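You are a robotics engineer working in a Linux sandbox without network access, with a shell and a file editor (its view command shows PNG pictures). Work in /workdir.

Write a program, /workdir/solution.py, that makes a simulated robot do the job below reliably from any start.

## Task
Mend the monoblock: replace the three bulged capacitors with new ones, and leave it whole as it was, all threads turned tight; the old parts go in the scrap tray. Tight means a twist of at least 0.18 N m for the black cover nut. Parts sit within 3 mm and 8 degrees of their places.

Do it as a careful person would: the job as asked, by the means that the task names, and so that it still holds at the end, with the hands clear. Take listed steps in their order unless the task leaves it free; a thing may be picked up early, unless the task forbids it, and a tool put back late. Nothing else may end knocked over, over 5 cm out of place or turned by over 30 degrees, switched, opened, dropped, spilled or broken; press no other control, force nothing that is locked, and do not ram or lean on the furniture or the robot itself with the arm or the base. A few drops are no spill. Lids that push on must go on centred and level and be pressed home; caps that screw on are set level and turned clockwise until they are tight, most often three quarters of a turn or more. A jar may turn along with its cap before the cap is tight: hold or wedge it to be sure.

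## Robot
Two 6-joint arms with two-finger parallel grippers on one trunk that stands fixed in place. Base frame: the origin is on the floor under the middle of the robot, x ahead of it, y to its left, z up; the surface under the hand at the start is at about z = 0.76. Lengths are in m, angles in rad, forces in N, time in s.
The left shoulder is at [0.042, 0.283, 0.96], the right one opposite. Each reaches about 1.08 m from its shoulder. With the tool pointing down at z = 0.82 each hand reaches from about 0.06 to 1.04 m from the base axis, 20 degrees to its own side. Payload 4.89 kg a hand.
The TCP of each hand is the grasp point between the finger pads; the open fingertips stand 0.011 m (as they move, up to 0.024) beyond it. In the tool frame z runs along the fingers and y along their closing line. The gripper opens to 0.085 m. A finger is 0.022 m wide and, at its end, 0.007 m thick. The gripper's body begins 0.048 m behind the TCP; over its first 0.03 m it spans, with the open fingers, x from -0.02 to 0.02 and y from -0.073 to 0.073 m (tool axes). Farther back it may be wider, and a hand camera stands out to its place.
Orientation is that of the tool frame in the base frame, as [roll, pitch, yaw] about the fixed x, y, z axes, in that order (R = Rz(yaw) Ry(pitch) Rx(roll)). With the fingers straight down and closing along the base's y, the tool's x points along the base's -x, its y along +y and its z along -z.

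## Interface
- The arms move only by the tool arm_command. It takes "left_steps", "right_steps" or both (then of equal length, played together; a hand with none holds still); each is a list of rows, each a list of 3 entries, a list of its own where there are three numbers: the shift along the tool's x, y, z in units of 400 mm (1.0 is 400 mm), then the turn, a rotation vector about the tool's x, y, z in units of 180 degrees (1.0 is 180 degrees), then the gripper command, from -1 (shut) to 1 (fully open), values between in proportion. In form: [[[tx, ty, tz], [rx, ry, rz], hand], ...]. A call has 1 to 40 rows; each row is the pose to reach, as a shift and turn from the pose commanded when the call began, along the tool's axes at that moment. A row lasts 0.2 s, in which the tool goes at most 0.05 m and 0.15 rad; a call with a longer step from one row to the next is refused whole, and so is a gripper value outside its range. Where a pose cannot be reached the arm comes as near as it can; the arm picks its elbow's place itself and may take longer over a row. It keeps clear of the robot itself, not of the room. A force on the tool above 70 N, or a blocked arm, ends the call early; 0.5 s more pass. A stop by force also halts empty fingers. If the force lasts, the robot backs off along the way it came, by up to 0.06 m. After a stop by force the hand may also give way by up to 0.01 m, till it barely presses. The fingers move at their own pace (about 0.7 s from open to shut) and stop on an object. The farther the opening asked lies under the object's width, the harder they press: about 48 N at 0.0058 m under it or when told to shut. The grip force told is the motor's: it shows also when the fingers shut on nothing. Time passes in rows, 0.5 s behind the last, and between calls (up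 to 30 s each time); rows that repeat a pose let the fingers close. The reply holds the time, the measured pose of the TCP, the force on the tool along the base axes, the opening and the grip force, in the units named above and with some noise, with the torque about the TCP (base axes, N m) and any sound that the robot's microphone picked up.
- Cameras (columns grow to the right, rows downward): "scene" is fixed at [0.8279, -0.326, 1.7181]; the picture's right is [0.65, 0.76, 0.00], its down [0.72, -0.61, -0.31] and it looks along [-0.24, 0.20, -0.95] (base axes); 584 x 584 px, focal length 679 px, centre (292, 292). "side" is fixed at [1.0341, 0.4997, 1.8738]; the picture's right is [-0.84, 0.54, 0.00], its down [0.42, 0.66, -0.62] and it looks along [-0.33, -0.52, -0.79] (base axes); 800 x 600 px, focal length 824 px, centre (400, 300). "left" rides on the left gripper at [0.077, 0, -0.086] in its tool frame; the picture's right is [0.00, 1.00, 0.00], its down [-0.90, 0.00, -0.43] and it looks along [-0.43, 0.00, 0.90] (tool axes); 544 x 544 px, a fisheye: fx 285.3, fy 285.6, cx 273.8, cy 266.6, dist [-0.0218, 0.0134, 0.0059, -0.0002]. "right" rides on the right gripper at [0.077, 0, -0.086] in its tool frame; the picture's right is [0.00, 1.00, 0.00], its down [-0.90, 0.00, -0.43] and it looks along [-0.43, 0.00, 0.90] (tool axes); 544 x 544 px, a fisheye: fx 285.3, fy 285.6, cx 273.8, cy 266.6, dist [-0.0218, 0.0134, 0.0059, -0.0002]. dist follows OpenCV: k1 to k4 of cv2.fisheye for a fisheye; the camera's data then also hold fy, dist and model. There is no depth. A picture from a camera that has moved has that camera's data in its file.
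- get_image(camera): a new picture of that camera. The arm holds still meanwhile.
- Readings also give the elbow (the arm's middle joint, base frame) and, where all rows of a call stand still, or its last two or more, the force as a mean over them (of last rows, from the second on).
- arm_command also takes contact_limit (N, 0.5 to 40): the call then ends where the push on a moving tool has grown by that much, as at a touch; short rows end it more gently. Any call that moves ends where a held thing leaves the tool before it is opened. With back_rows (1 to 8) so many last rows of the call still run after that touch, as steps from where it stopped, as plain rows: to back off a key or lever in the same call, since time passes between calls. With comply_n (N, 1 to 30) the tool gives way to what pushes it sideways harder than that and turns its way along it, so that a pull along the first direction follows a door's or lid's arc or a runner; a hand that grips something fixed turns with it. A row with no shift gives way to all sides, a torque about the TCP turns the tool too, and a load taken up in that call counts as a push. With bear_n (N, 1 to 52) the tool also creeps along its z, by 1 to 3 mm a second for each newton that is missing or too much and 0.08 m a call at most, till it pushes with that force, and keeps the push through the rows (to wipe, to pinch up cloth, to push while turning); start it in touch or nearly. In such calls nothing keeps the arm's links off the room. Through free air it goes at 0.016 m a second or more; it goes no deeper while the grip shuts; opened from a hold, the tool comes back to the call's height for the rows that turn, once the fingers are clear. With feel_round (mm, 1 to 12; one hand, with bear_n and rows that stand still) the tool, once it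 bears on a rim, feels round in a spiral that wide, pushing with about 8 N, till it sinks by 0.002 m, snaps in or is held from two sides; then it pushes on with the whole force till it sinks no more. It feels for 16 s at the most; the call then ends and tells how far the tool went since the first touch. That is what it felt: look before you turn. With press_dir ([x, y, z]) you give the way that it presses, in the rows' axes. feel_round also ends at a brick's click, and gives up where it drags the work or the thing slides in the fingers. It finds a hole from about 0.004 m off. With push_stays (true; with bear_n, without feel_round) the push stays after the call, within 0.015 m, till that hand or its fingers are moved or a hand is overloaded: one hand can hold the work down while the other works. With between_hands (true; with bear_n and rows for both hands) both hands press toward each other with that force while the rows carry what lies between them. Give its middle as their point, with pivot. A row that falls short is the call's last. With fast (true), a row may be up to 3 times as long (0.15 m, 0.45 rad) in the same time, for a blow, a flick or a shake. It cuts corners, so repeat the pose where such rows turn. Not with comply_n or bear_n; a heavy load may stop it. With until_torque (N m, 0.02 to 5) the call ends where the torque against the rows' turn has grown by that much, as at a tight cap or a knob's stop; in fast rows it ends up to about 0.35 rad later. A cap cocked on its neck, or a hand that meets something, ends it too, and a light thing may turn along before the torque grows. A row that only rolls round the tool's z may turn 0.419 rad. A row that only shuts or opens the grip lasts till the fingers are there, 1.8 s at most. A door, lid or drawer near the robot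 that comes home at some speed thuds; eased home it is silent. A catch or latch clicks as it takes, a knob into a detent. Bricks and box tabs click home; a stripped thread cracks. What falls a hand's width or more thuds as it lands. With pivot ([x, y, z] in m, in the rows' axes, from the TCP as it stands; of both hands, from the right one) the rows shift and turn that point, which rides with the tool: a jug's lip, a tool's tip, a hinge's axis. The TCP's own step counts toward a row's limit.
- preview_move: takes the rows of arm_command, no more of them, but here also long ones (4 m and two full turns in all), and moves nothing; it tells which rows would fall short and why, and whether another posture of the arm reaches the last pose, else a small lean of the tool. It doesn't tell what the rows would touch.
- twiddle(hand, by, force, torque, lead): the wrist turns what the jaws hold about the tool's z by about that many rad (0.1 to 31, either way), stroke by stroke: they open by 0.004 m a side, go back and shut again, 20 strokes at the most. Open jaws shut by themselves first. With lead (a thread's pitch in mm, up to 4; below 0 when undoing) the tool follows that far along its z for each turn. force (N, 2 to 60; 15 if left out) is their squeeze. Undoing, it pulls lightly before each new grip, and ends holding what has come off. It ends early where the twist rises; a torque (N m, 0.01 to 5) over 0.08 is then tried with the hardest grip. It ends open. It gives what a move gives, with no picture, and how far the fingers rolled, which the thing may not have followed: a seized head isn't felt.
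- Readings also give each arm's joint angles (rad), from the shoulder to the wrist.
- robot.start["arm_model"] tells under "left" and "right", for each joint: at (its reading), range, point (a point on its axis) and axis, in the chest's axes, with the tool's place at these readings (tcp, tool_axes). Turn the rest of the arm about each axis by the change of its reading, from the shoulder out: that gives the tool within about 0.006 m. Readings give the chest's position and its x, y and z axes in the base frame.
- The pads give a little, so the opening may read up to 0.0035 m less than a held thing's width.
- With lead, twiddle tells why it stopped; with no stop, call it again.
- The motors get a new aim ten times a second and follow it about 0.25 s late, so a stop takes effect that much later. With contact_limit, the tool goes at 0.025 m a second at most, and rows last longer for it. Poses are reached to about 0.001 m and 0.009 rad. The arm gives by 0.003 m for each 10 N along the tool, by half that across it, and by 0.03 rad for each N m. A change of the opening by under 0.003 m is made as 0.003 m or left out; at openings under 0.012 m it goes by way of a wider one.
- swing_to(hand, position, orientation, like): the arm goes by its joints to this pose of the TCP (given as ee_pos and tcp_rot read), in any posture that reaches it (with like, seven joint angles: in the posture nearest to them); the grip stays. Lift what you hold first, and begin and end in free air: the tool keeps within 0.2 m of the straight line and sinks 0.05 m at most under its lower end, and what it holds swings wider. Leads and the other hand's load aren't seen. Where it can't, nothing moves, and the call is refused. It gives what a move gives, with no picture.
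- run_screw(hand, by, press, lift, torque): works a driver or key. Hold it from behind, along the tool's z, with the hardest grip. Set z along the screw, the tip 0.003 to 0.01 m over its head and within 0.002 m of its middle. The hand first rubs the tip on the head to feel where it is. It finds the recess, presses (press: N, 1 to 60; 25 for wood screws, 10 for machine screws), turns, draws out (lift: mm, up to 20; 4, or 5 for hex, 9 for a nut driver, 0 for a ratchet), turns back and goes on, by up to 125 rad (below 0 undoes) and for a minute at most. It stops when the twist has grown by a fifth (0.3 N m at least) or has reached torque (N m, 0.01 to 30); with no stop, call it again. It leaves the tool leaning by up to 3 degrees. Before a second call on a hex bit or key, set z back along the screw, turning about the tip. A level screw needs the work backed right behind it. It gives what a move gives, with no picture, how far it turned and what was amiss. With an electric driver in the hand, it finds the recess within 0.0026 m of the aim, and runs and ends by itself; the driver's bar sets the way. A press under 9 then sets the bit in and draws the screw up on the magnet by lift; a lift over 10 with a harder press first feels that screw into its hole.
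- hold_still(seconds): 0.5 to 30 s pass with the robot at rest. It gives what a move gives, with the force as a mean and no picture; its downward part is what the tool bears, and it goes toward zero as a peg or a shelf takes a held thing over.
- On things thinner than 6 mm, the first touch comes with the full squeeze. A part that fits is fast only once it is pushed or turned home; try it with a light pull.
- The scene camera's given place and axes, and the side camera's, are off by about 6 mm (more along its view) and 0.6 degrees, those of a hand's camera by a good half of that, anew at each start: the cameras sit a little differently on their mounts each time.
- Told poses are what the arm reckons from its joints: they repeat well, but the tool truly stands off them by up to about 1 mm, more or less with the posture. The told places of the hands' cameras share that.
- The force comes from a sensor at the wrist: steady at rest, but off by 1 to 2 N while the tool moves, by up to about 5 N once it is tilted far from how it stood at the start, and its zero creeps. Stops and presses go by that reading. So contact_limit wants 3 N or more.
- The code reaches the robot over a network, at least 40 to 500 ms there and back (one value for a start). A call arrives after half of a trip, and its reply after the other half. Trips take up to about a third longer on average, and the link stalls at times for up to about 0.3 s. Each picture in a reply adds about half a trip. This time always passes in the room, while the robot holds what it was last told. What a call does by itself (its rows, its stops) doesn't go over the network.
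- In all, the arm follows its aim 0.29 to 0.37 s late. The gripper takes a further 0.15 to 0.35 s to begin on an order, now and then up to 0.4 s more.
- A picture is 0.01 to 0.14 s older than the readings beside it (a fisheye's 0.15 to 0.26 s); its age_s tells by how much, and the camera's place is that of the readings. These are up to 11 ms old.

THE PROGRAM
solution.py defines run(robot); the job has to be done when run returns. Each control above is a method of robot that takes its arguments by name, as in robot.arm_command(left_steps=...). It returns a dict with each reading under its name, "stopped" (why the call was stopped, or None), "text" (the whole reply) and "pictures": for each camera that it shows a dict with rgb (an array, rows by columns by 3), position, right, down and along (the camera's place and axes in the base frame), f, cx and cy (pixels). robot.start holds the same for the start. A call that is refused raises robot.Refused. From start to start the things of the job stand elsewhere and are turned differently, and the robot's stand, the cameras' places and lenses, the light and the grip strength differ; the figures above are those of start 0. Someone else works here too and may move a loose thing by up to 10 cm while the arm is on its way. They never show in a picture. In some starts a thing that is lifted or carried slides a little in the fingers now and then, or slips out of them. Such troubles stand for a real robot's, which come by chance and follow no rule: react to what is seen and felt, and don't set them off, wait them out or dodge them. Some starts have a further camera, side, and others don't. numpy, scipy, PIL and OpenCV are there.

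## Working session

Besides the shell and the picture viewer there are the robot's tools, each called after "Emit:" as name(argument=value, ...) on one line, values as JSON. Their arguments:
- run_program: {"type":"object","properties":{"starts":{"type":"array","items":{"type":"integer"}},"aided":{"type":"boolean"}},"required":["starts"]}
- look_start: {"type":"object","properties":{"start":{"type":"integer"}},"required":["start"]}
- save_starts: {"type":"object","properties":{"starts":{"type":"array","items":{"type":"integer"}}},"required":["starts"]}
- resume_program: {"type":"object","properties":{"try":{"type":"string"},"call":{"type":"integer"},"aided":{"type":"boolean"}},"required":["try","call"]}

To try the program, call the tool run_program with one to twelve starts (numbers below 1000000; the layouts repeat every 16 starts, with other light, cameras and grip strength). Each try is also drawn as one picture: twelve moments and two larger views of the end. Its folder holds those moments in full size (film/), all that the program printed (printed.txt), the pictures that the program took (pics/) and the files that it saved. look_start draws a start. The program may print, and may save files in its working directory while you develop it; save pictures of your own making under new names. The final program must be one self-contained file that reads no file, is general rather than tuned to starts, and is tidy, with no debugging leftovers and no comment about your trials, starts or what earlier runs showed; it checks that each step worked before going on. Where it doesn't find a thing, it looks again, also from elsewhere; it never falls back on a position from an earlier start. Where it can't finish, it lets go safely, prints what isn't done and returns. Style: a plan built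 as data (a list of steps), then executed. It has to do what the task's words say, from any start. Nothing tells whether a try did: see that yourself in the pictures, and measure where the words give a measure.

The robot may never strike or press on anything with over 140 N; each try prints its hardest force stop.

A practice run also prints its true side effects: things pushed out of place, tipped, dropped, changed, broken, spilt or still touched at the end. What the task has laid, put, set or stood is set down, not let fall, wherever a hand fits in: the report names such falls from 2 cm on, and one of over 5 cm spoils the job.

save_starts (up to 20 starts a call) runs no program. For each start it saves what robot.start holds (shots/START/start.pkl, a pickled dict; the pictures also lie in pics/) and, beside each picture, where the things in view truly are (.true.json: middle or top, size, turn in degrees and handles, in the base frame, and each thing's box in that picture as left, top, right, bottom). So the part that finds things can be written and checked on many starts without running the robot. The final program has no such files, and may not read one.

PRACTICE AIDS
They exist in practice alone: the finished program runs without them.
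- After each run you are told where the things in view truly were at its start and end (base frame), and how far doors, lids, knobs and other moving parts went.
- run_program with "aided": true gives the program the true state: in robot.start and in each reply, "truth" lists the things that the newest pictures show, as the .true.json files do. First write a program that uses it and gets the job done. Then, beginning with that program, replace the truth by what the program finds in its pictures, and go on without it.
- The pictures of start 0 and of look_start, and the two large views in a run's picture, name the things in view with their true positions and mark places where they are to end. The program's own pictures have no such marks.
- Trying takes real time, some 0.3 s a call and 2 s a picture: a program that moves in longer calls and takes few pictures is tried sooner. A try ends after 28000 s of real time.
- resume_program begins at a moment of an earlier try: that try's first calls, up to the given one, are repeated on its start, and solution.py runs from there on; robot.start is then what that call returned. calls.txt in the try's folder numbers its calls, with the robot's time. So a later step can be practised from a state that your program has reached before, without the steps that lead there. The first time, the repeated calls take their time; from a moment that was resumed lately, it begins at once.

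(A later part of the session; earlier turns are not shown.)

```bash
cd /workdir; wc -l dev/*.py; cat mk.sh; cat dev/a_core.py dev/b_hand.py
```

```text
   184 dev/a_core.py
   221 dev/b_hand.py
   208 dev/c_see.py
   183 dev/d_space.py
   112 dev/dbg.py
   325 dev/e_things.py
   205 dev/f_skills.py
   499 dev/g_job.py
    49 dev/h_run.py
    62 dev/lib0.py
    21 dev/x1.py
    49 dev/x2.py
    15 dev/x3.py
    24 dev/x4.py
  2157 total
#!/bin/bash
# mk.sh [final | extra python line]
cd /workdir/dev; P="a_core.py b_hand.py c_see.py d_space.py e_things.py f_skills.py g_job.py h_run.py"
if [ "$1" = final ]; then cat $P > ../solution.py; else cat $P dbg.py > ../solution.py; echo "$1" >> ../solution.py; fi
python3 -m py_compile ../solution.py
import cv2
import numpy as np
from scipy import ndimage
from scipy.optimize import least_squares
from scipy.spatial.distance import cdist
from scipy.spatial.transform import Rotation

UP = np.array([0.0, 0.0, 1.0])
QUARTER = np.pi / 2
BOARD_HEIGHT = 0.012
HOVER = 0.04
GOOD_MATCH = 0.3


class Trouble(Exception):
    """A step did not work out."""


# ---------------------------------------------------------------- geometry

def vec(*parts):
    return np.hstack(parts).astype(float)


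def unit(v):
    return v / (np.linalg.norm(v, axis=-1, keepdims=True) + 1e-12)


def wrap(angle, period=2 * np.pi):
    return (angle + period / 2) % period - period / 2


def heading(angle):
    return np.stack([np.cos(angle), np.sin(angle), np.zeros_like(angle)], -1)


def bearing(v):
    return np.arctan2(v[..., 1], v[..., 0])


def spin(rotvec):
    return Rotation.from_rotvec(rotvec).as_matrix()


def pose(place=(0, 0, 0), axes=np.eye(3)):
    t = np.eye(4)
    t[:3, :3], t[:3, 3] = axes, place
    return t


def flat_pose(x, y, z, yaw=0.0):
    return pose((x, y, z), spin(UP * yaw))


def yaw_of(t):
    return float(bearing(t[:3, 0]))


def shifted(t, by):
    return pose(t[:3, 3] + by, t[:3, :3])


def backed(t, by):
    """A tool pose drawn back along the fingers; t may be a stack of poses."""
    return t @ pose((0, 0, -by))


def swivelled(t, centre, angle):
    """A pose turned about the upright line through a centre."""
    return pose(centre, spin(UP * angle)) @ pose(-np.asarray(centre)) @ t


def apart(a, b):
    return float(np.linalg.norm(a[:2, 3] - b[:2, 3]))


def carry(t, points):
    """Points of a frame in the frame around it; t may be a stack of poses."""
    points = np.asarray(points, float)
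    if t.ndim == 2:
        return points @ t[:3, :3].T + t[:3, 3]
    return points @ np.swapaxes(t[..., :3, :3], -1, -2) + t[..., None, :3, 3]


def inverse(t):
    return pose(-t[:3, :3].T @ t[:3, 3], t[:3, :3].T)


def turn_between(a, b):
    return Rotation.from_matrix(b[:3, :3] @ a[:3, :3].T).as_rotvec()


def fingers_down(yaw=0.0, tilt=0.0, cant=0.0):
    """Tool axes. At yaw 0 the camera is on the robot's side; a tilt above 0 leans the wrist away from the
    camera's side, about the closing line; cant leans the closing line itself."""
    return spin(UP * yaw) @ np.diag([-1.0, 1.0, -1.0]) @ spin([cant, 0, 0]) @ spin([0, tilt, 0])


def grid(*axes):
    return np.stack(np.meshgrid(*axes, indexing="ij"), -1).reshape(-1, len(axes)).astype(float)


def spread(frames, places):
    """Each of the frames shifted to each of the places."""
    frames = np.tile(frames, (len(places), 1, 1, 1))
    frames[..., :3, 3] += places[:, None]
    return frames.reshape(-1, 4, 4)


def straight(a, b, step=0.045, turn_step=0.14):
    """Poses along the straight way from a to b, without a."""
    shift, turn = b[:3, 3] - a[:3, 3], turn_between(a, b)
    n = int(max(1, np.ceil(np.linalg.norm(shift) / step - 1e-6), np.ceil(np.linalg.norm(turn) / turn_step - 1e-6)))
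    return [pose(a[:3, 3] + shift * k / n, spin(turn * k / n) @ a[:3, :3]) for k in range(1, n + 1)]


class Chain:
    """Closed-form kinematics of one arm, with the lengths taken from the robot's own model."""

    def __init__(self, start, side):
        model = start["arm_model"][side]
        point, axis = np.array(model["point"]), np.array(model["axis"])
        across = axis[1]
        self.sign = float(np.sign(axis[0, 2]))
        self.base = point[0] + start["chest position"]
        self.upper = np.linalg.norm(np.cross(point[3] - point[1], across))
        self.fore = np.linalg.norm(np.cross(point[4] - point[3], across))
        self.aside = (point[6] - point[0]) @ across
        self.wrist = abs((point[6] - point[5]) @ axis[5])
        self.hand = (model["tcp"] - point[5]) @ np.array(model["tool_axes"])[2]
        self.limits = np.delete(np.array(model["range"]), 2, 0)

    def joints(self, t):
        """Joint angles for tool poses (..., 4, 4), and the reach to spare in m (below 0: not reached)."""
        t = np.asarray(t)
        x, z = t[..., :3, 0], t[..., :3, 2]
        centre = t[..., :3, 3] - self.hand * z - self.base
        far = np.maximum(np.hypot(centre[..., 0], centre[..., 1]), 0.2)
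        azimuth = bearing(centre) - np.arcsin(self.aside / far)
        out, across = heading(azimuth), heading(azimuth + QUARTER)
        bend = np.arcsin(np.clip(-self.sign * (z * across).sum(-1), -1, 1))
        pitch = np.arctan2(-(z * out).sum(-1), -z[..., 2])
        r = np.sqrt(far ** 2 - self.aside ** 2) - self.wrist * np.cos(pitch)
        h = centre[..., 2] + self.wrist * np.sin(pitch)
        span = np.hypot(r, h)
        elbow = np.arccos(np.clip((span ** 2 - self.upper ** 2 - self.fore ** 2) / (2 * self.upper * self.fore), -1, 1))
        lift = np.arctan2(r, h) - np.arctan2(self.fore * np.sin(elbow), self.upper + self.fore * np.cos(elbow))
        x0 = UP * np.sin(pitch)[..., None] - out * np.cos(pitch)[..., None]
        roll = np.arctan2((x * np.cross(z, x0)).sum(-1), (x * x0).sum(-1))
        q = np.stack([self.sign * azimuth, lift, elbow, lift + elbow - pitch, bend + QUARTER, self.sign * roll], -1)
        inside = ((q > self.limits[:, 0] + 0.03) & (q < self.limits[:, 1] - 0.03)).all(-1) & (np.abs(bend) < 1.25)
        spare = self.upper + self.fore - span
        return q, np.where(inside, spare, np.minimum(spare, -0.01))

    def links(self, q):
        """The tool's axes, and the places of the elbow, two wrist joints and wrist centre, for joint angles."""
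        turn, lift, elbow, wrist, bend, roll = np.moveaxis(q, -1, 0)[..., None]
        out, across = heading(self.sign * turn[..., 0]), heading(self.sign * turn[..., 0] + QUARTER)
        pitch = lift + elbow - wrist
        middle = self.base + self.upper * (out * np.sin(lift) + UP * np.cos(lift))
        first = middle + self.fore * (out * np.sin(lift + elbow) + UP * np.cos(lift + elbow))
        second = first + self.aside * across
        x0 = UP * np.sin(pitch) - out * np.cos(pitch)
        z = self.sign * across * np.cos(bend) - (UP * np.cos(pitch) + out * np.sin(pitch)) * np.sin(bend)
        x = x0 * np.cos(roll) + np.cross(z, x0) * np.sin(self.sign * roll)
        return np.stack([x, np.cross(z, x), z], -1), np.stack([middle, first, second, second - self.wrist * x0], -2)

    def within_reach(self, t, spare=0.005):
        """The pose, drawn toward the shoulder as far as it takes."""
        for _ in range(3):
            lack = spare - self.joints(t)[1]
            if lack > 0:
                t = shifted(t, unit((self.base - t[:3, 3] + self.hand * t[:3, 2]) * [1, 1, 0]) * lack)
        return t

    def swing(self, a, b, step=0.045):
        """Poses from a to b, without a: the TCP goes straight, the wrist joints turn evenly."""
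        qa, qb = self.joints(a)[0], self.joints(b)[0]
        fine = self.links(qa + (qb - qa) * np.linspace(0, 1, 17)[:, None])[0]
        turn = Rotation.from_matrix(fine[1:] @ fine[:-1].transpose(0, 2, 1)).magnitude().max() * 16
        n = int(np.ceil(max(np.linalg.norm(b[:3, 3] - a[:3, 3]) / step, turn / 0.135)))
        share = np.arange(1, n)[:, None] / max(n, 1)
        places = a[:3, 3] + (b[:3, 3] - a[:3, 3]) * share
        return [pose(p, r) for p, r in zip(places, self.links(qa + (qb - qa) * share)[0])] + [b]


# ---------------------------------------------------------------- cameras

class View:
    """One picture with the camera that took it."""

    def __init__(self, picture, mount=np.eye(4)):
        self.rgb = np.asarray(picture["rgb"], np.float32)
        axes = np.stack([picture["right"], picture["down"], picture["along"]], 1)
        self.told = pose(picture["position"], Rotation.from_matrix(axes).as_matrix())
        self.frame = self.told @ mount
        self.focal = vec(picture["f"], picture.get("fy", picture["f"]))
        self.centre = vec(picture["cx"], picture["cy"])
        self.fisheye = picture.get("model") == "fisheye"
        self.dist = vec(picture.get("dist", []), np.zeros(5))[:5]
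        rows, columns = np.indices(self.rgb.shape[:2])
        lens = np.hypot(columns - self.centre[0], rows - self.centre[1]) < 1.05 * self.focal[0]
        self.usable = (lens | (not self.fisheye)).astype(np.uint8)
        self.layers, self.tool = {}, None

    @property
    def eye(self):
        return self.frame[:3, 3]

    def pixels(self, points):
        p = (np.asarray(points) - self.eye) @ self.frame[:3, :3]
        k = self.dist
        if self.fisheye:
            r = np.hypot(p[..., 0], p[..., 1]) + 1e-12
            angle = np.arctan2(r, p[..., 2])
            a2 = np.minimum(angle * angle, 2.0)
            flat = p[..., :2] * (angle * (1 + a2 * (k[0] + a2 * (k[1] + a2 * (k[2] + a2 * k[3])))) / r)[..., None]
        else:
            flat = p[..., :2] / np.maximum(p[..., 2:], 1e-6)
            r2 = np.minimum((flat * flat).sum(-1), 1.0)
            flat = flat * (1 + r2 * (k[0] + r2 * (k[1] + r2 * k[4])))[..., None]
        return self.centre + self.focal * flat

    def hide(self, tool, balls):
        """Marks the pixels that these balls of a tool cover as not usable."""
        centres = carry(tool, balls[:, :3])
        depth = (centres - self.eye) @ self.frame[:3, 2]
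        sizes = self.focal[0] * (1.25 * balls[:, 3] + 0.001) / np.linalg.norm(centres - self.eye, axis=1)
        for (u, v), size in zip(self.pixels(centres[depth > 0.02]), sizes[depth > 0.02]):
            cv2.circle(self.usable, (int(u), int(v)), int(size + 1), 0, -1)

    def hide_load(self, balls):
        """Marks all that lies behind a held thing as not usable."""
        points = carry(self.tool, (balls[:, None, :3] + 2 * balls[:, None, 3:] * grid(*[(-0.6, 0.6)] * 3)).reshape(-1, 3))
        cv2.fillConvexPoly(self.usable, cv2.convexHull(self.pixels(points).astype(np.int32)), 0)

    def sample(self, image, points, outside=0):
        """Values of an image of this view at points in the room."""
        uv = self.pixels(points).astype(np.float32)
        flat = uv.reshape(-1, 2)
        rows = np.concatenate([flat, np.zeros((512 - len(flat) % 512, 2), np.float32)]).reshape(-1, 512, 2)
        values = cv2.remap(image, rows, None, cv2.INTER_LINEAR, borderValue=(outside,) * 4)
        return values.reshape(-1, *image.shape[2:])[:len(flat)].reshape(uv.shape[:-1] + image.shape[2:])


# ---------------------------------------------------------------- arms

class Link:
    """The line to the robot; keeps the newest readings."""

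    def __init__(self, robot):
        self.robot, self.last = robot, robot.start

    def call(self, name, **arguments):
        try:
            reply = getattr(self.robot, name)(**arguments)
        except self.robot.Refused as refusal:
            raise Trouble(f"the robot refused {name}: {refusal}") from refusal
        if "t" in reply:
            self.last = reply
        return reply


class Hand:
    """One arm with its gripper and camera."""

    def __init__(self, link, side):
        self.link, self.side = link, side
        self.chain = Chain(link.robot.start, side)
        self.aim = self.now
        self.opening = min(self.width, 0.085)
        self.mount = np.eye(4)
        self.camera = inverse(self.now) @ View(link.robot.start["pictures"][side]).told
        self.held, self.hold, self.held_width = None, np.eye(4), 0.0
        self.unladen = self.push

    def reading(self, name):
        return np.array(self.link.last[f"{self.side}_{name}"], float)

    @property
    def now(self):
        return pose(self.reading("ee_pos"), Rotation.from_euler("xyz", self.reading("tcp_rot")).as_matrix())

    @property
    def width(self):
        return float(self.reading("grip_width"))

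    @property
    def push(self):
        """The upward force on the tool."""
        return float(self.reading("force")[2])

    @property
    def twist(self):
        return float(self.reading("ft_torque")[2])

    def facing(self, point):
        """The yaw at which the camera is between the shoulder and a point."""
        return float(bearing(point - self.chain.base))

    def reaches(self, point):
        return np.linalg.norm((point - self.chain.base)[:2]) < 0.93

    def load_balls(self):
        if not self.held:
            return np.zeros((0, 4))
        balls = self.held.balls()
        return np.c_[carry(self.hold, balls[:, :3]), balls[:, 3]]

    def load_above(self, frame):
        return (self.now @ self.hold)[2, 3] - frame[2, 3]

    def balls(self):
        """Balls in the tool frame that wrap the gripper and what it holds."""
        return np.vstack([tool_balls(max(self.width, self.opening)), self.load_balls()])

    def heard(self, sound):
        return any(sound in line for line in self.link.last["text"].splitlines() if "heard" in line)

    def play(self, poses, **options):
        """Runs through the poses. Returns why it stopped early, or None."""
        grip = float(np.clip(self.opening / 0.085 * 2 - 1, -1, 1))
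        for first in range(0, len(poses), 40):
            part, back = poses[first:first + 40], inverse(self.aim)
            steps = [back @ t for t in part]
            rows = [[(s[:3, 3] / 0.4).tolist(), (Rotation.from_matrix(s[:3, :3]).as_rotvec() / np.pi).tolist(), grip]
                    for s in steps]
            reply = self.link.call("arm_command", **{f"{self.side}_steps": rows}, **options)
            stopped = reply["stopped"] or ("out of reach" if "out of reach" in reply["text"] else None)
            self.aim = part[-1]
            if stopped or "bear_n" in options:
                same_axes = np.allclose(steps[-1][:3, :3], np.eye(3), atol=1e-6) and "measured one" not in reply["text"]
                self.aim = pose(self.now[:3, 3], (self.aim if same_axes else self.now)[:3, :3])
            if self.held and self.width < self.held_width - 0.004 and self.opening < self.held_width:
                lost, self.held = self.held, None
                lost.drop(self.now @ self.hold)
                raise Trouble(f"the {lost.name} slipped out of the fingers")
            if stopped:
                return stopped
        return None

    def slide(self, target, step=0.04, rest=0, **options):
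        return self.play(straight(self.aim, target, step) + [target] * rest, **options)

    def shift(self, by, step=0.04, rest=0, **options):
        return self.slide(shifted(self.aim, by), step, rest, **options)

    def feel(self, by, step=0.002, limit=4.0):
        """Shifts slowly till it touches something; tells whether it did."""
        return self.shift(by, step, contact_limit=limit) is not None

    def feel_round(self, force, radius):
        """Feels round for the way down, and pushes."""
        self.play([self.aim] * 3, bear_n=force, feel_round=radius, press_dir=(-self.aim[2, :3]).tolist())

    def settle(self, target, point=(0, 0, 0), within=0.0003):
        """In free air: brings a point of the tool to where it is at the target pose."""
        for _ in range(3):
            if np.linalg.norm(turn_between(self.now, self.aim)) > 0.014:
                self.aim = self.now
            elif np.linalg.norm(miss := carry(target, point) - carry(self.now, point)) < within:
                return
            else:
                self.aim = shifted(target, -miss)
            self.slide(target, rest=1)

    def relax(self):
        """Takes the strain off the arm."""
        self.slide(pose(self.now[:3, 3], self.aim[:3, :3]))

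    def press(self, force):
        """Feels its way down and bears on what it meets."""
        self.unladen = self.push
        if not self.feel(-UP * 0.022):
            raise Trouble("the fingers found nothing to bear on")
        for _ in range(5):
            if (lack := force - (self.push - self.unladen)) < 4:
                return
            self.shift(-UP * lack / 3500, 0.003, rest=1)
        raise Trouble("what the fingers bear on gives way")

    def holds_fast(self):
        """A light pull at what the fingers grip."""
        self.relax()
        start, height = self.aim, self.now[2, 3]
        self.shift(UP * 0.0025, rest=2)
        if self.push > self.unladen - 3 and self.now[2, 3] - height > 0.001:
            return False
        self.slide(start)
        return True

    def grip(self, opening):
        self.opening = opening
        self.play([self.aim])

    def pinch(self, width):
        """Grips hard; tells whether something of that width is between the fingers."""
        self.grip(width - 0.007 if width > 0.015 else 0.0)
        return abs(self.width - width + 0.0005) < 0.0028

    def look(self):
        view = View(self.link.call("get_image", camera=self.side)["pictures"][self.side], self.mount)
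        view.tool = view.told @ inverse(self.camera)
        view.hide(view.tool, tool_balls(self.width))
        return view
```

```bash
cd /workdir; cat dev/c_see.py
```

```text
# ---------------------------------------------------------------- seeing

SHADES = {
    "red": lambda r, g, b: 2 * (r - g - np.abs(g - b)) / (r + 20),
    "green": lambda r, g, b: 2.5 * (g - np.maximum(r, b)) / (g + 20),
    "blue": lambda r, g, b: 2 * (b - np.maximum(r, g)) / (b + 20),
    "yellow": lambda r, g, b: 1.5 * (g - b - 3 * np.abs(0.86 * r - g)) / (g + 20),
    "teal": lambda r, g, b: 2.5 * (np.minimum(g, b) - r - np.abs(g - b)) / (g + 20),
    "pink": lambda r, g, b: (np.minimum(r - g, 0.7 * b) - 2 * np.maximum(g - b, 0)) / 50,
    "brown": lambda r, g, b: 3 * (r - g - 0.3 * np.abs(g - b)) / (r + 20),
    "wood": lambda r, g, b: np.minimum(1 - (np.abs(g - 0.7 * r) + np.maximum(b - 0.72 * g, 0)) / (0.22 * r + 2), (r - b - 12) / 30),
    "grey": lambda r, g, b: 1 - 2.4 * np.ptp([r, g, b], axis=0) / (np.max([r, g, b], axis=0) + 20),
    "black": lambda r, g, b: 1.25 - (np.ptp([r, g, b], axis=0) + 0.2 * g) / 40,
    "white": lambda r, g, b: np.min([r, g, b], axis=0) / 130 - 0.2,
}


def shade(view, name):
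    """An image that is about 1 where a pixel has the named colour, and 0 or less where it has not."""
    if name not in view.layers:
        view.layers[name] = SHADES[name](*cv2.split(view.rgb)).astype(np.float32)
    return view.layers[name]


class Prism:
    """A part of a thing's looks: a circle (one size) or rectangle (two half sizes) drawn out along z."""

    def __init__(self, colour, size, low, high=None, x=0.0, y=0.0, hole=False, count=40, sides=(0, 1, 2, 3)):
        self.colour, self.centre, self.sign = colour, vec(x, y, 0), -1 if hole else 1
        self.low, self.high = low, low if high is None else high
        self.radius = size if np.isscalar(size) else None
        if self.radius:
            self.normals = heading(np.arange(count) * 2 * np.pi / count)
            self.points = self.normals * size + self.centre
        else:
            half, points, normals = vec(size, 0), [], []
            for out in heading(np.array(sides) * QUARTER):
                along = np.cross(UP, out) * half
                n = max(4, round(count * np.abs(along).sum() / (2 * half.sum())))
                points += [out * half + along * share for share in np.linspace(-1, 1, n + 2)[1:-1]]
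                normals += [out] * n
            self.points, self.normals = np.array(points) + self.centre, np.array(normals)

    def contour(self, eye):
        """Points on the outline as it shows from the eye, and the way out of the colour at each."""
        facing = ((eye - self.points) * self.normals).sum(1) > 0
        points, ways = [], []
        for z, up in ((self.high, 1), (self.low, -1)):
            on = facing ^ (up * (eye[2] - z) > 0)
            rim, out = self.points[on] + UP * z, self.normals[on]
            way = unit(np.cross(rim - eye, np.cross(UP, out)))
            points.append(rim)
            ways.append(way * np.sign((way * (out + UP * up)).sum(1))[:, None])
        aside = (eye - self.centre) * [1, 1, 0]
        if self.radius and np.linalg.norm(aside) > 2 * self.radius:
            n = int(len(self.points) * (self.high - self.low) / (2 * np.pi * self.radius) * np.hypot(*unit(eye)[:2]))
            for side in (-1, 1):
                out = heading(bearing(aside) + side * np.arccos(self.radius / np.linalg.norm(aside)))
                points.append(self.centre + out * self.radius + UP * np.linspace(self.low, self.high, n + 2)[1:-1, None])
                ways.append(np.tile(out, (n, 1)))
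        return np.vstack(points), self.sign * np.vstack(ways)


def edges(view, part, frame, width):
    """Seeks a part's outline within width of where it should be. Rows: point, way, miss, pixel size, strength."""
    eye = carry(inverse(frame), view.eye)
    points, ways = part.contour(eye)
    pixel = np.linalg.norm(points - eye, axis=1) / view.focal[0]
    step, index = np.maximum(width, 3 * pixel) / 10, np.arange(-16, 17)
    lines = carry(frame, (points[:, None] + (step[:, None] * index)[..., None] * ways[:, None]).reshape(-1, 3))
    lines = lines.reshape(-1, len(index), 3)
    profile = view.sample(shade(view, part.colour), lines)
    usable = view.sample(view.usable, lines) > 0
    drop = -8 * ndimage.gaussian_filter1d(profile, 2.2, order=1)[:, 6:-6]
    inside = np.clip(2.5 * ndimage.gaussian_filter1d(profile, 1.5)[:, 1:-11], 0, 1)
    clear = ndimage.minimum_filter1d(usable, 9)[:, 6:-6]
    strength = np.clip(drop, 0, None) * inside * clear
    best = np.argmax(np.sqrt(strength) * (1 - 0.005 * index[6:-6] ** 2), 1)
    found = np.clip(2.5 * np.take_along_axis(strength, best[:, None], 1)[:, 0], 0, 1)
    slope = np.linalg.norm(ndimage.gaussian_filter1d(view.sample(view.rgb, lines), 2.2, 1, order=1), axis=2)[:, 6:-6]
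    for _ in range(5):
        middle = np.clip(best, 1, 19)
        around = np.take_along_axis(slope, middle[:, None] + [-1, 0, 1], 1)
        best = middle + np.argmax(around, 1) - 1
    bend = np.minimum(around @ [1, -2, 1], -1e-6)
    miss = (middle - 10 + np.clip(around @ [0.5, 0, -0.5] / bend, -1, 1)) * step
    return np.c_[points, ways, miss, pixel, found][clear[:, 10]]


def fit(views, parts, frame, slack, width=0.006, axes=None):
    """Moves a frame till the outlines of its parts lie on the pictures' edges. slack tells how far it may be off
    along and about the axes (its own if none are given). Returns it, and the share of the outlines that match."""
    stiff, moved = 1 / np.maximum(np.asarray(slack, float), 1e-6) ** 2, np.zeros(6)
    inner = np.eye(3) if axes is None else axes.T @ frame[:3, :3]
    for width in width * np.array([1, 0.8, 0.5, 0.3, 0.15, 0, 0]):
        rows = np.vstack([edges(view, part, frame, width) for view in views for part in parts] + [np.zeros((0, 9))])
        if len(rows) < 12:
            return frame, 0.0
        point, way, miss, pixel, found = rows[:, :3] @ inner.T, rows[:, 3:6] @ inner.T, *rows[:, 6:].T
        lever, move = np.c_[way, np.cross(point, way)], np.zeros(6)
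        for scale in (2, 1, 0.7):
            off = (miss - lever @ move) / (scale * np.maximum(pixel, width / 4))
            weight = found ** 2 / (1 + off ** 2) ** 2 / (2 * pixel) ** 2
            move = np.linalg.solve((lever.T * weight) @ lever + np.diag(stiff), lever.T @ (weight * miss) - stiff * moved)
        frame, moved = frame @ pose(move[:3] @ inner, spin(move[3:] @ inner)), moved + move
    return frame, float(np.mean(found * np.exp(-((miss - lever @ move) / (1.2 * pixel)) ** 2)))


class Chart:
    """A square grid over a part of the bench."""

    def __init__(self, centre, half, cell):
        self.cell, self.corner = cell, np.asarray(centre[:2]) - half
        self.shape = tuple(np.ceil(2 * np.broadcast_to(half, 2) / cell).astype(int))

    def place(self, cells, z):
        cells = np.asarray(cells)
        return np.concatenate([self.corner + cells * self.cell, np.full(cells.shape[:-1] + (1,), z)], -1)

    def plane(self, z):
        return self.place(np.moveaxis(np.indices(self.shape), 0, -1), z)

    def read(self, image, points):
        cells = np.moveaxis((points[..., :2] - self.corner) / self.cell, -1, 0)
        return ndimage.map_coordinates(image, cells, order=1, mode="nearest")

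    def votes(self, views, colours, z):
        """For each cell at that height: how many views show one of the colours there, and how many show the cell."""
        plane = self.plane(z)
        usable = np.array([view.sample(view.usable, plane) for view in views], float)
        shown = [view.sample(np.max([shade(view, c) for c in colours], 0), plane) for view in views]
        return (np.clip(2.5 * np.array(shown) - 0.5, 0, 1) * usable).sum(0), usable.sum(0)


def candidates(views, part, level, centre, reach, count=3):
    """Frames on a level, within reach of a centre, at which the pictures have a patch like that part."""
    half = np.abs(part.points - part.centre).max(0)
    cell, rim = np.clip(half[:2].min() / 7, 0.0015, 0.007), min(0.6 * half[:2].min(), 0.015)
    chart, size = Chart(centre, np.add(reach, half.max()), cell), int((np.hypot(*half[:2]) + rim) / cell) + 1
    shown, seen = chart.votes(views, [part.colour], level + (part.low + 2 * part.high) / 3)
    evidence = shown / (seen + 0.5)
    offsets = (np.moveaxis(np.indices((2 * size + 1,) * 2), 0, -1) - size) * cell
    yaws = [0.0] if part.radius else np.arange(-QUARTER, QUARTER, 1.5 * cell / half.max())
    scores = []
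    for yaw in yaws:
        away = outline_distance(block(flat_pose(0, 0, 0, yaw), *half[:2], 0, rounding=part.radius or 0), offsets)
        inside, around = away < 0, (away > cell) & (away < cell + rim)
        scores.append(cv2.filter2D(evidence, -1, inside / inside.sum() - 0.8 * around / around.sum(), borderType=cv2.BORDER_CONSTANT))
    score, turn = np.max(scores, 0), np.argmax(scores, 0)
    peaks = np.argwhere((score == ndimage.maximum_filter(score, int(2.4 * half[:2].min() / cell))) & (score > 0.08))
    peaks = sorted(map(tuple, peaks), key=lambda peak: -score[peak])[:count]
    return [flat_pose(*chart.place(peak, level), yaws[turn[peak]]) for peak in peaks]


def landmarks(view, z):
    """Distinct spots of a picture laid flat on the bench: places, rays in the camera's axes, looks."""
    chart = Chart(view.eye + view.frame[:3, 2] * 0.08, 0.26, 0.0008)
    plane = chart.plane(z)
    flat = view.sample(view.rgb.mean(2).astype(np.uint8), plane)
    mask = cv2.erode(view.sample(view.usable, plane), np.ones((9, 9), np.uint8))
    spots, looks = cv2.SIFT_create(1500, contrastThreshold=0.012).detectAndCompute(flat, mask)
    if len(spots) < 10:
        return None
    places = chart.place([spot.pt[::-1] for spot in spots], z)
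    return places, unit((places - view.eye) @ view.frame[:3, :3]), looks, np.array([(s.angle, s.size) for s in spots])


def calibrate(views, z):
    """How a hand's camera truly sits on its mount, from spots seen in several pictures, and the bench's height."""
    found = [(view, marks) for view in views if (marks := landmarks(view, z))]
    pairs = []
    for k, (one, a) in enumerate(found):
        for other, b in found[:k]:
            near = cv2.BFMatcher().knnMatch(a[2], b[2], k=2)
            i, j = np.array([(m.queryIdx, m.trainIdx) for m, n in near if m.distance < 0.8 * n.distance], int).reshape(-1, 2).T
            good = ((np.linalg.norm(a[0][i] - b[0][j], axis=1) < 0.05) & (a[3][i, 1] < 12)
                    & (np.abs(wrap(a[3][i, 0] - b[3][j, 0], 360)) < 20))
            pairs.append((one.told, other.told, a[1][i[good]], b[1][j[good]]))
    if sum(len(pair[2]) for pair in pairs) < 80:
        raise Trouble("the hand's camera shows too little to be calibrated")

    def rays(x):
        mount = pose(x[:3], spin(x[3:]))
        for one, other, a, b in pairs:
            one, other = one @ mount, other @ mount
            yield one[:3, 3], other[:3, 3] - one[:3, 3], a @ one[:3, :3].T, b @ other[:3, :3].T

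    def misses(x):
        parts = [x[:3] * 100, x[3:] * 50]
        for _, base, a, b in rays(x):
            na, nb = np.cross(base, a), np.cross(base, b)
            parts.append(285 * (na * b).sum(1) / np.sqrt((na ** 2).sum(1) + (nb ** 2).sum(1)))
        return np.concatenate(parts)

    x = least_squares(misses, np.zeros(6), loss="soft_l1", f_scale=0.5, x_scale=1e-3).x
    x = least_squares(misses, x, loss="cauchy", f_scale=0.3, x_scale=1e-3).x
    heights = []
    for eye, base, a, b in rays(x):
        normal = np.cross(a, b)
        good = (np.linalg.norm(normal, axis=1) > 0.25) & (np.abs(unit(normal) @ base) < 0.0006)
        depth = (np.cross(base, b) * normal).sum(1) / ((normal ** 2).sum(1) + 1e-12)
        heights.append((eye[2] + a[:, 2] * depth)[good])
    levels = z + np.arange(-0.02, 0.02, 0.0001)
    above = np.concatenate(heights) - levels[:, None]
    support = sum(np.exp(-((above - step) / 0.0015) ** 2).sum(1) for step in (0, BOARD_HEIGHT))
    return pose(x[:3], spin(x[3:])), levels[np.argmax(support)]
```

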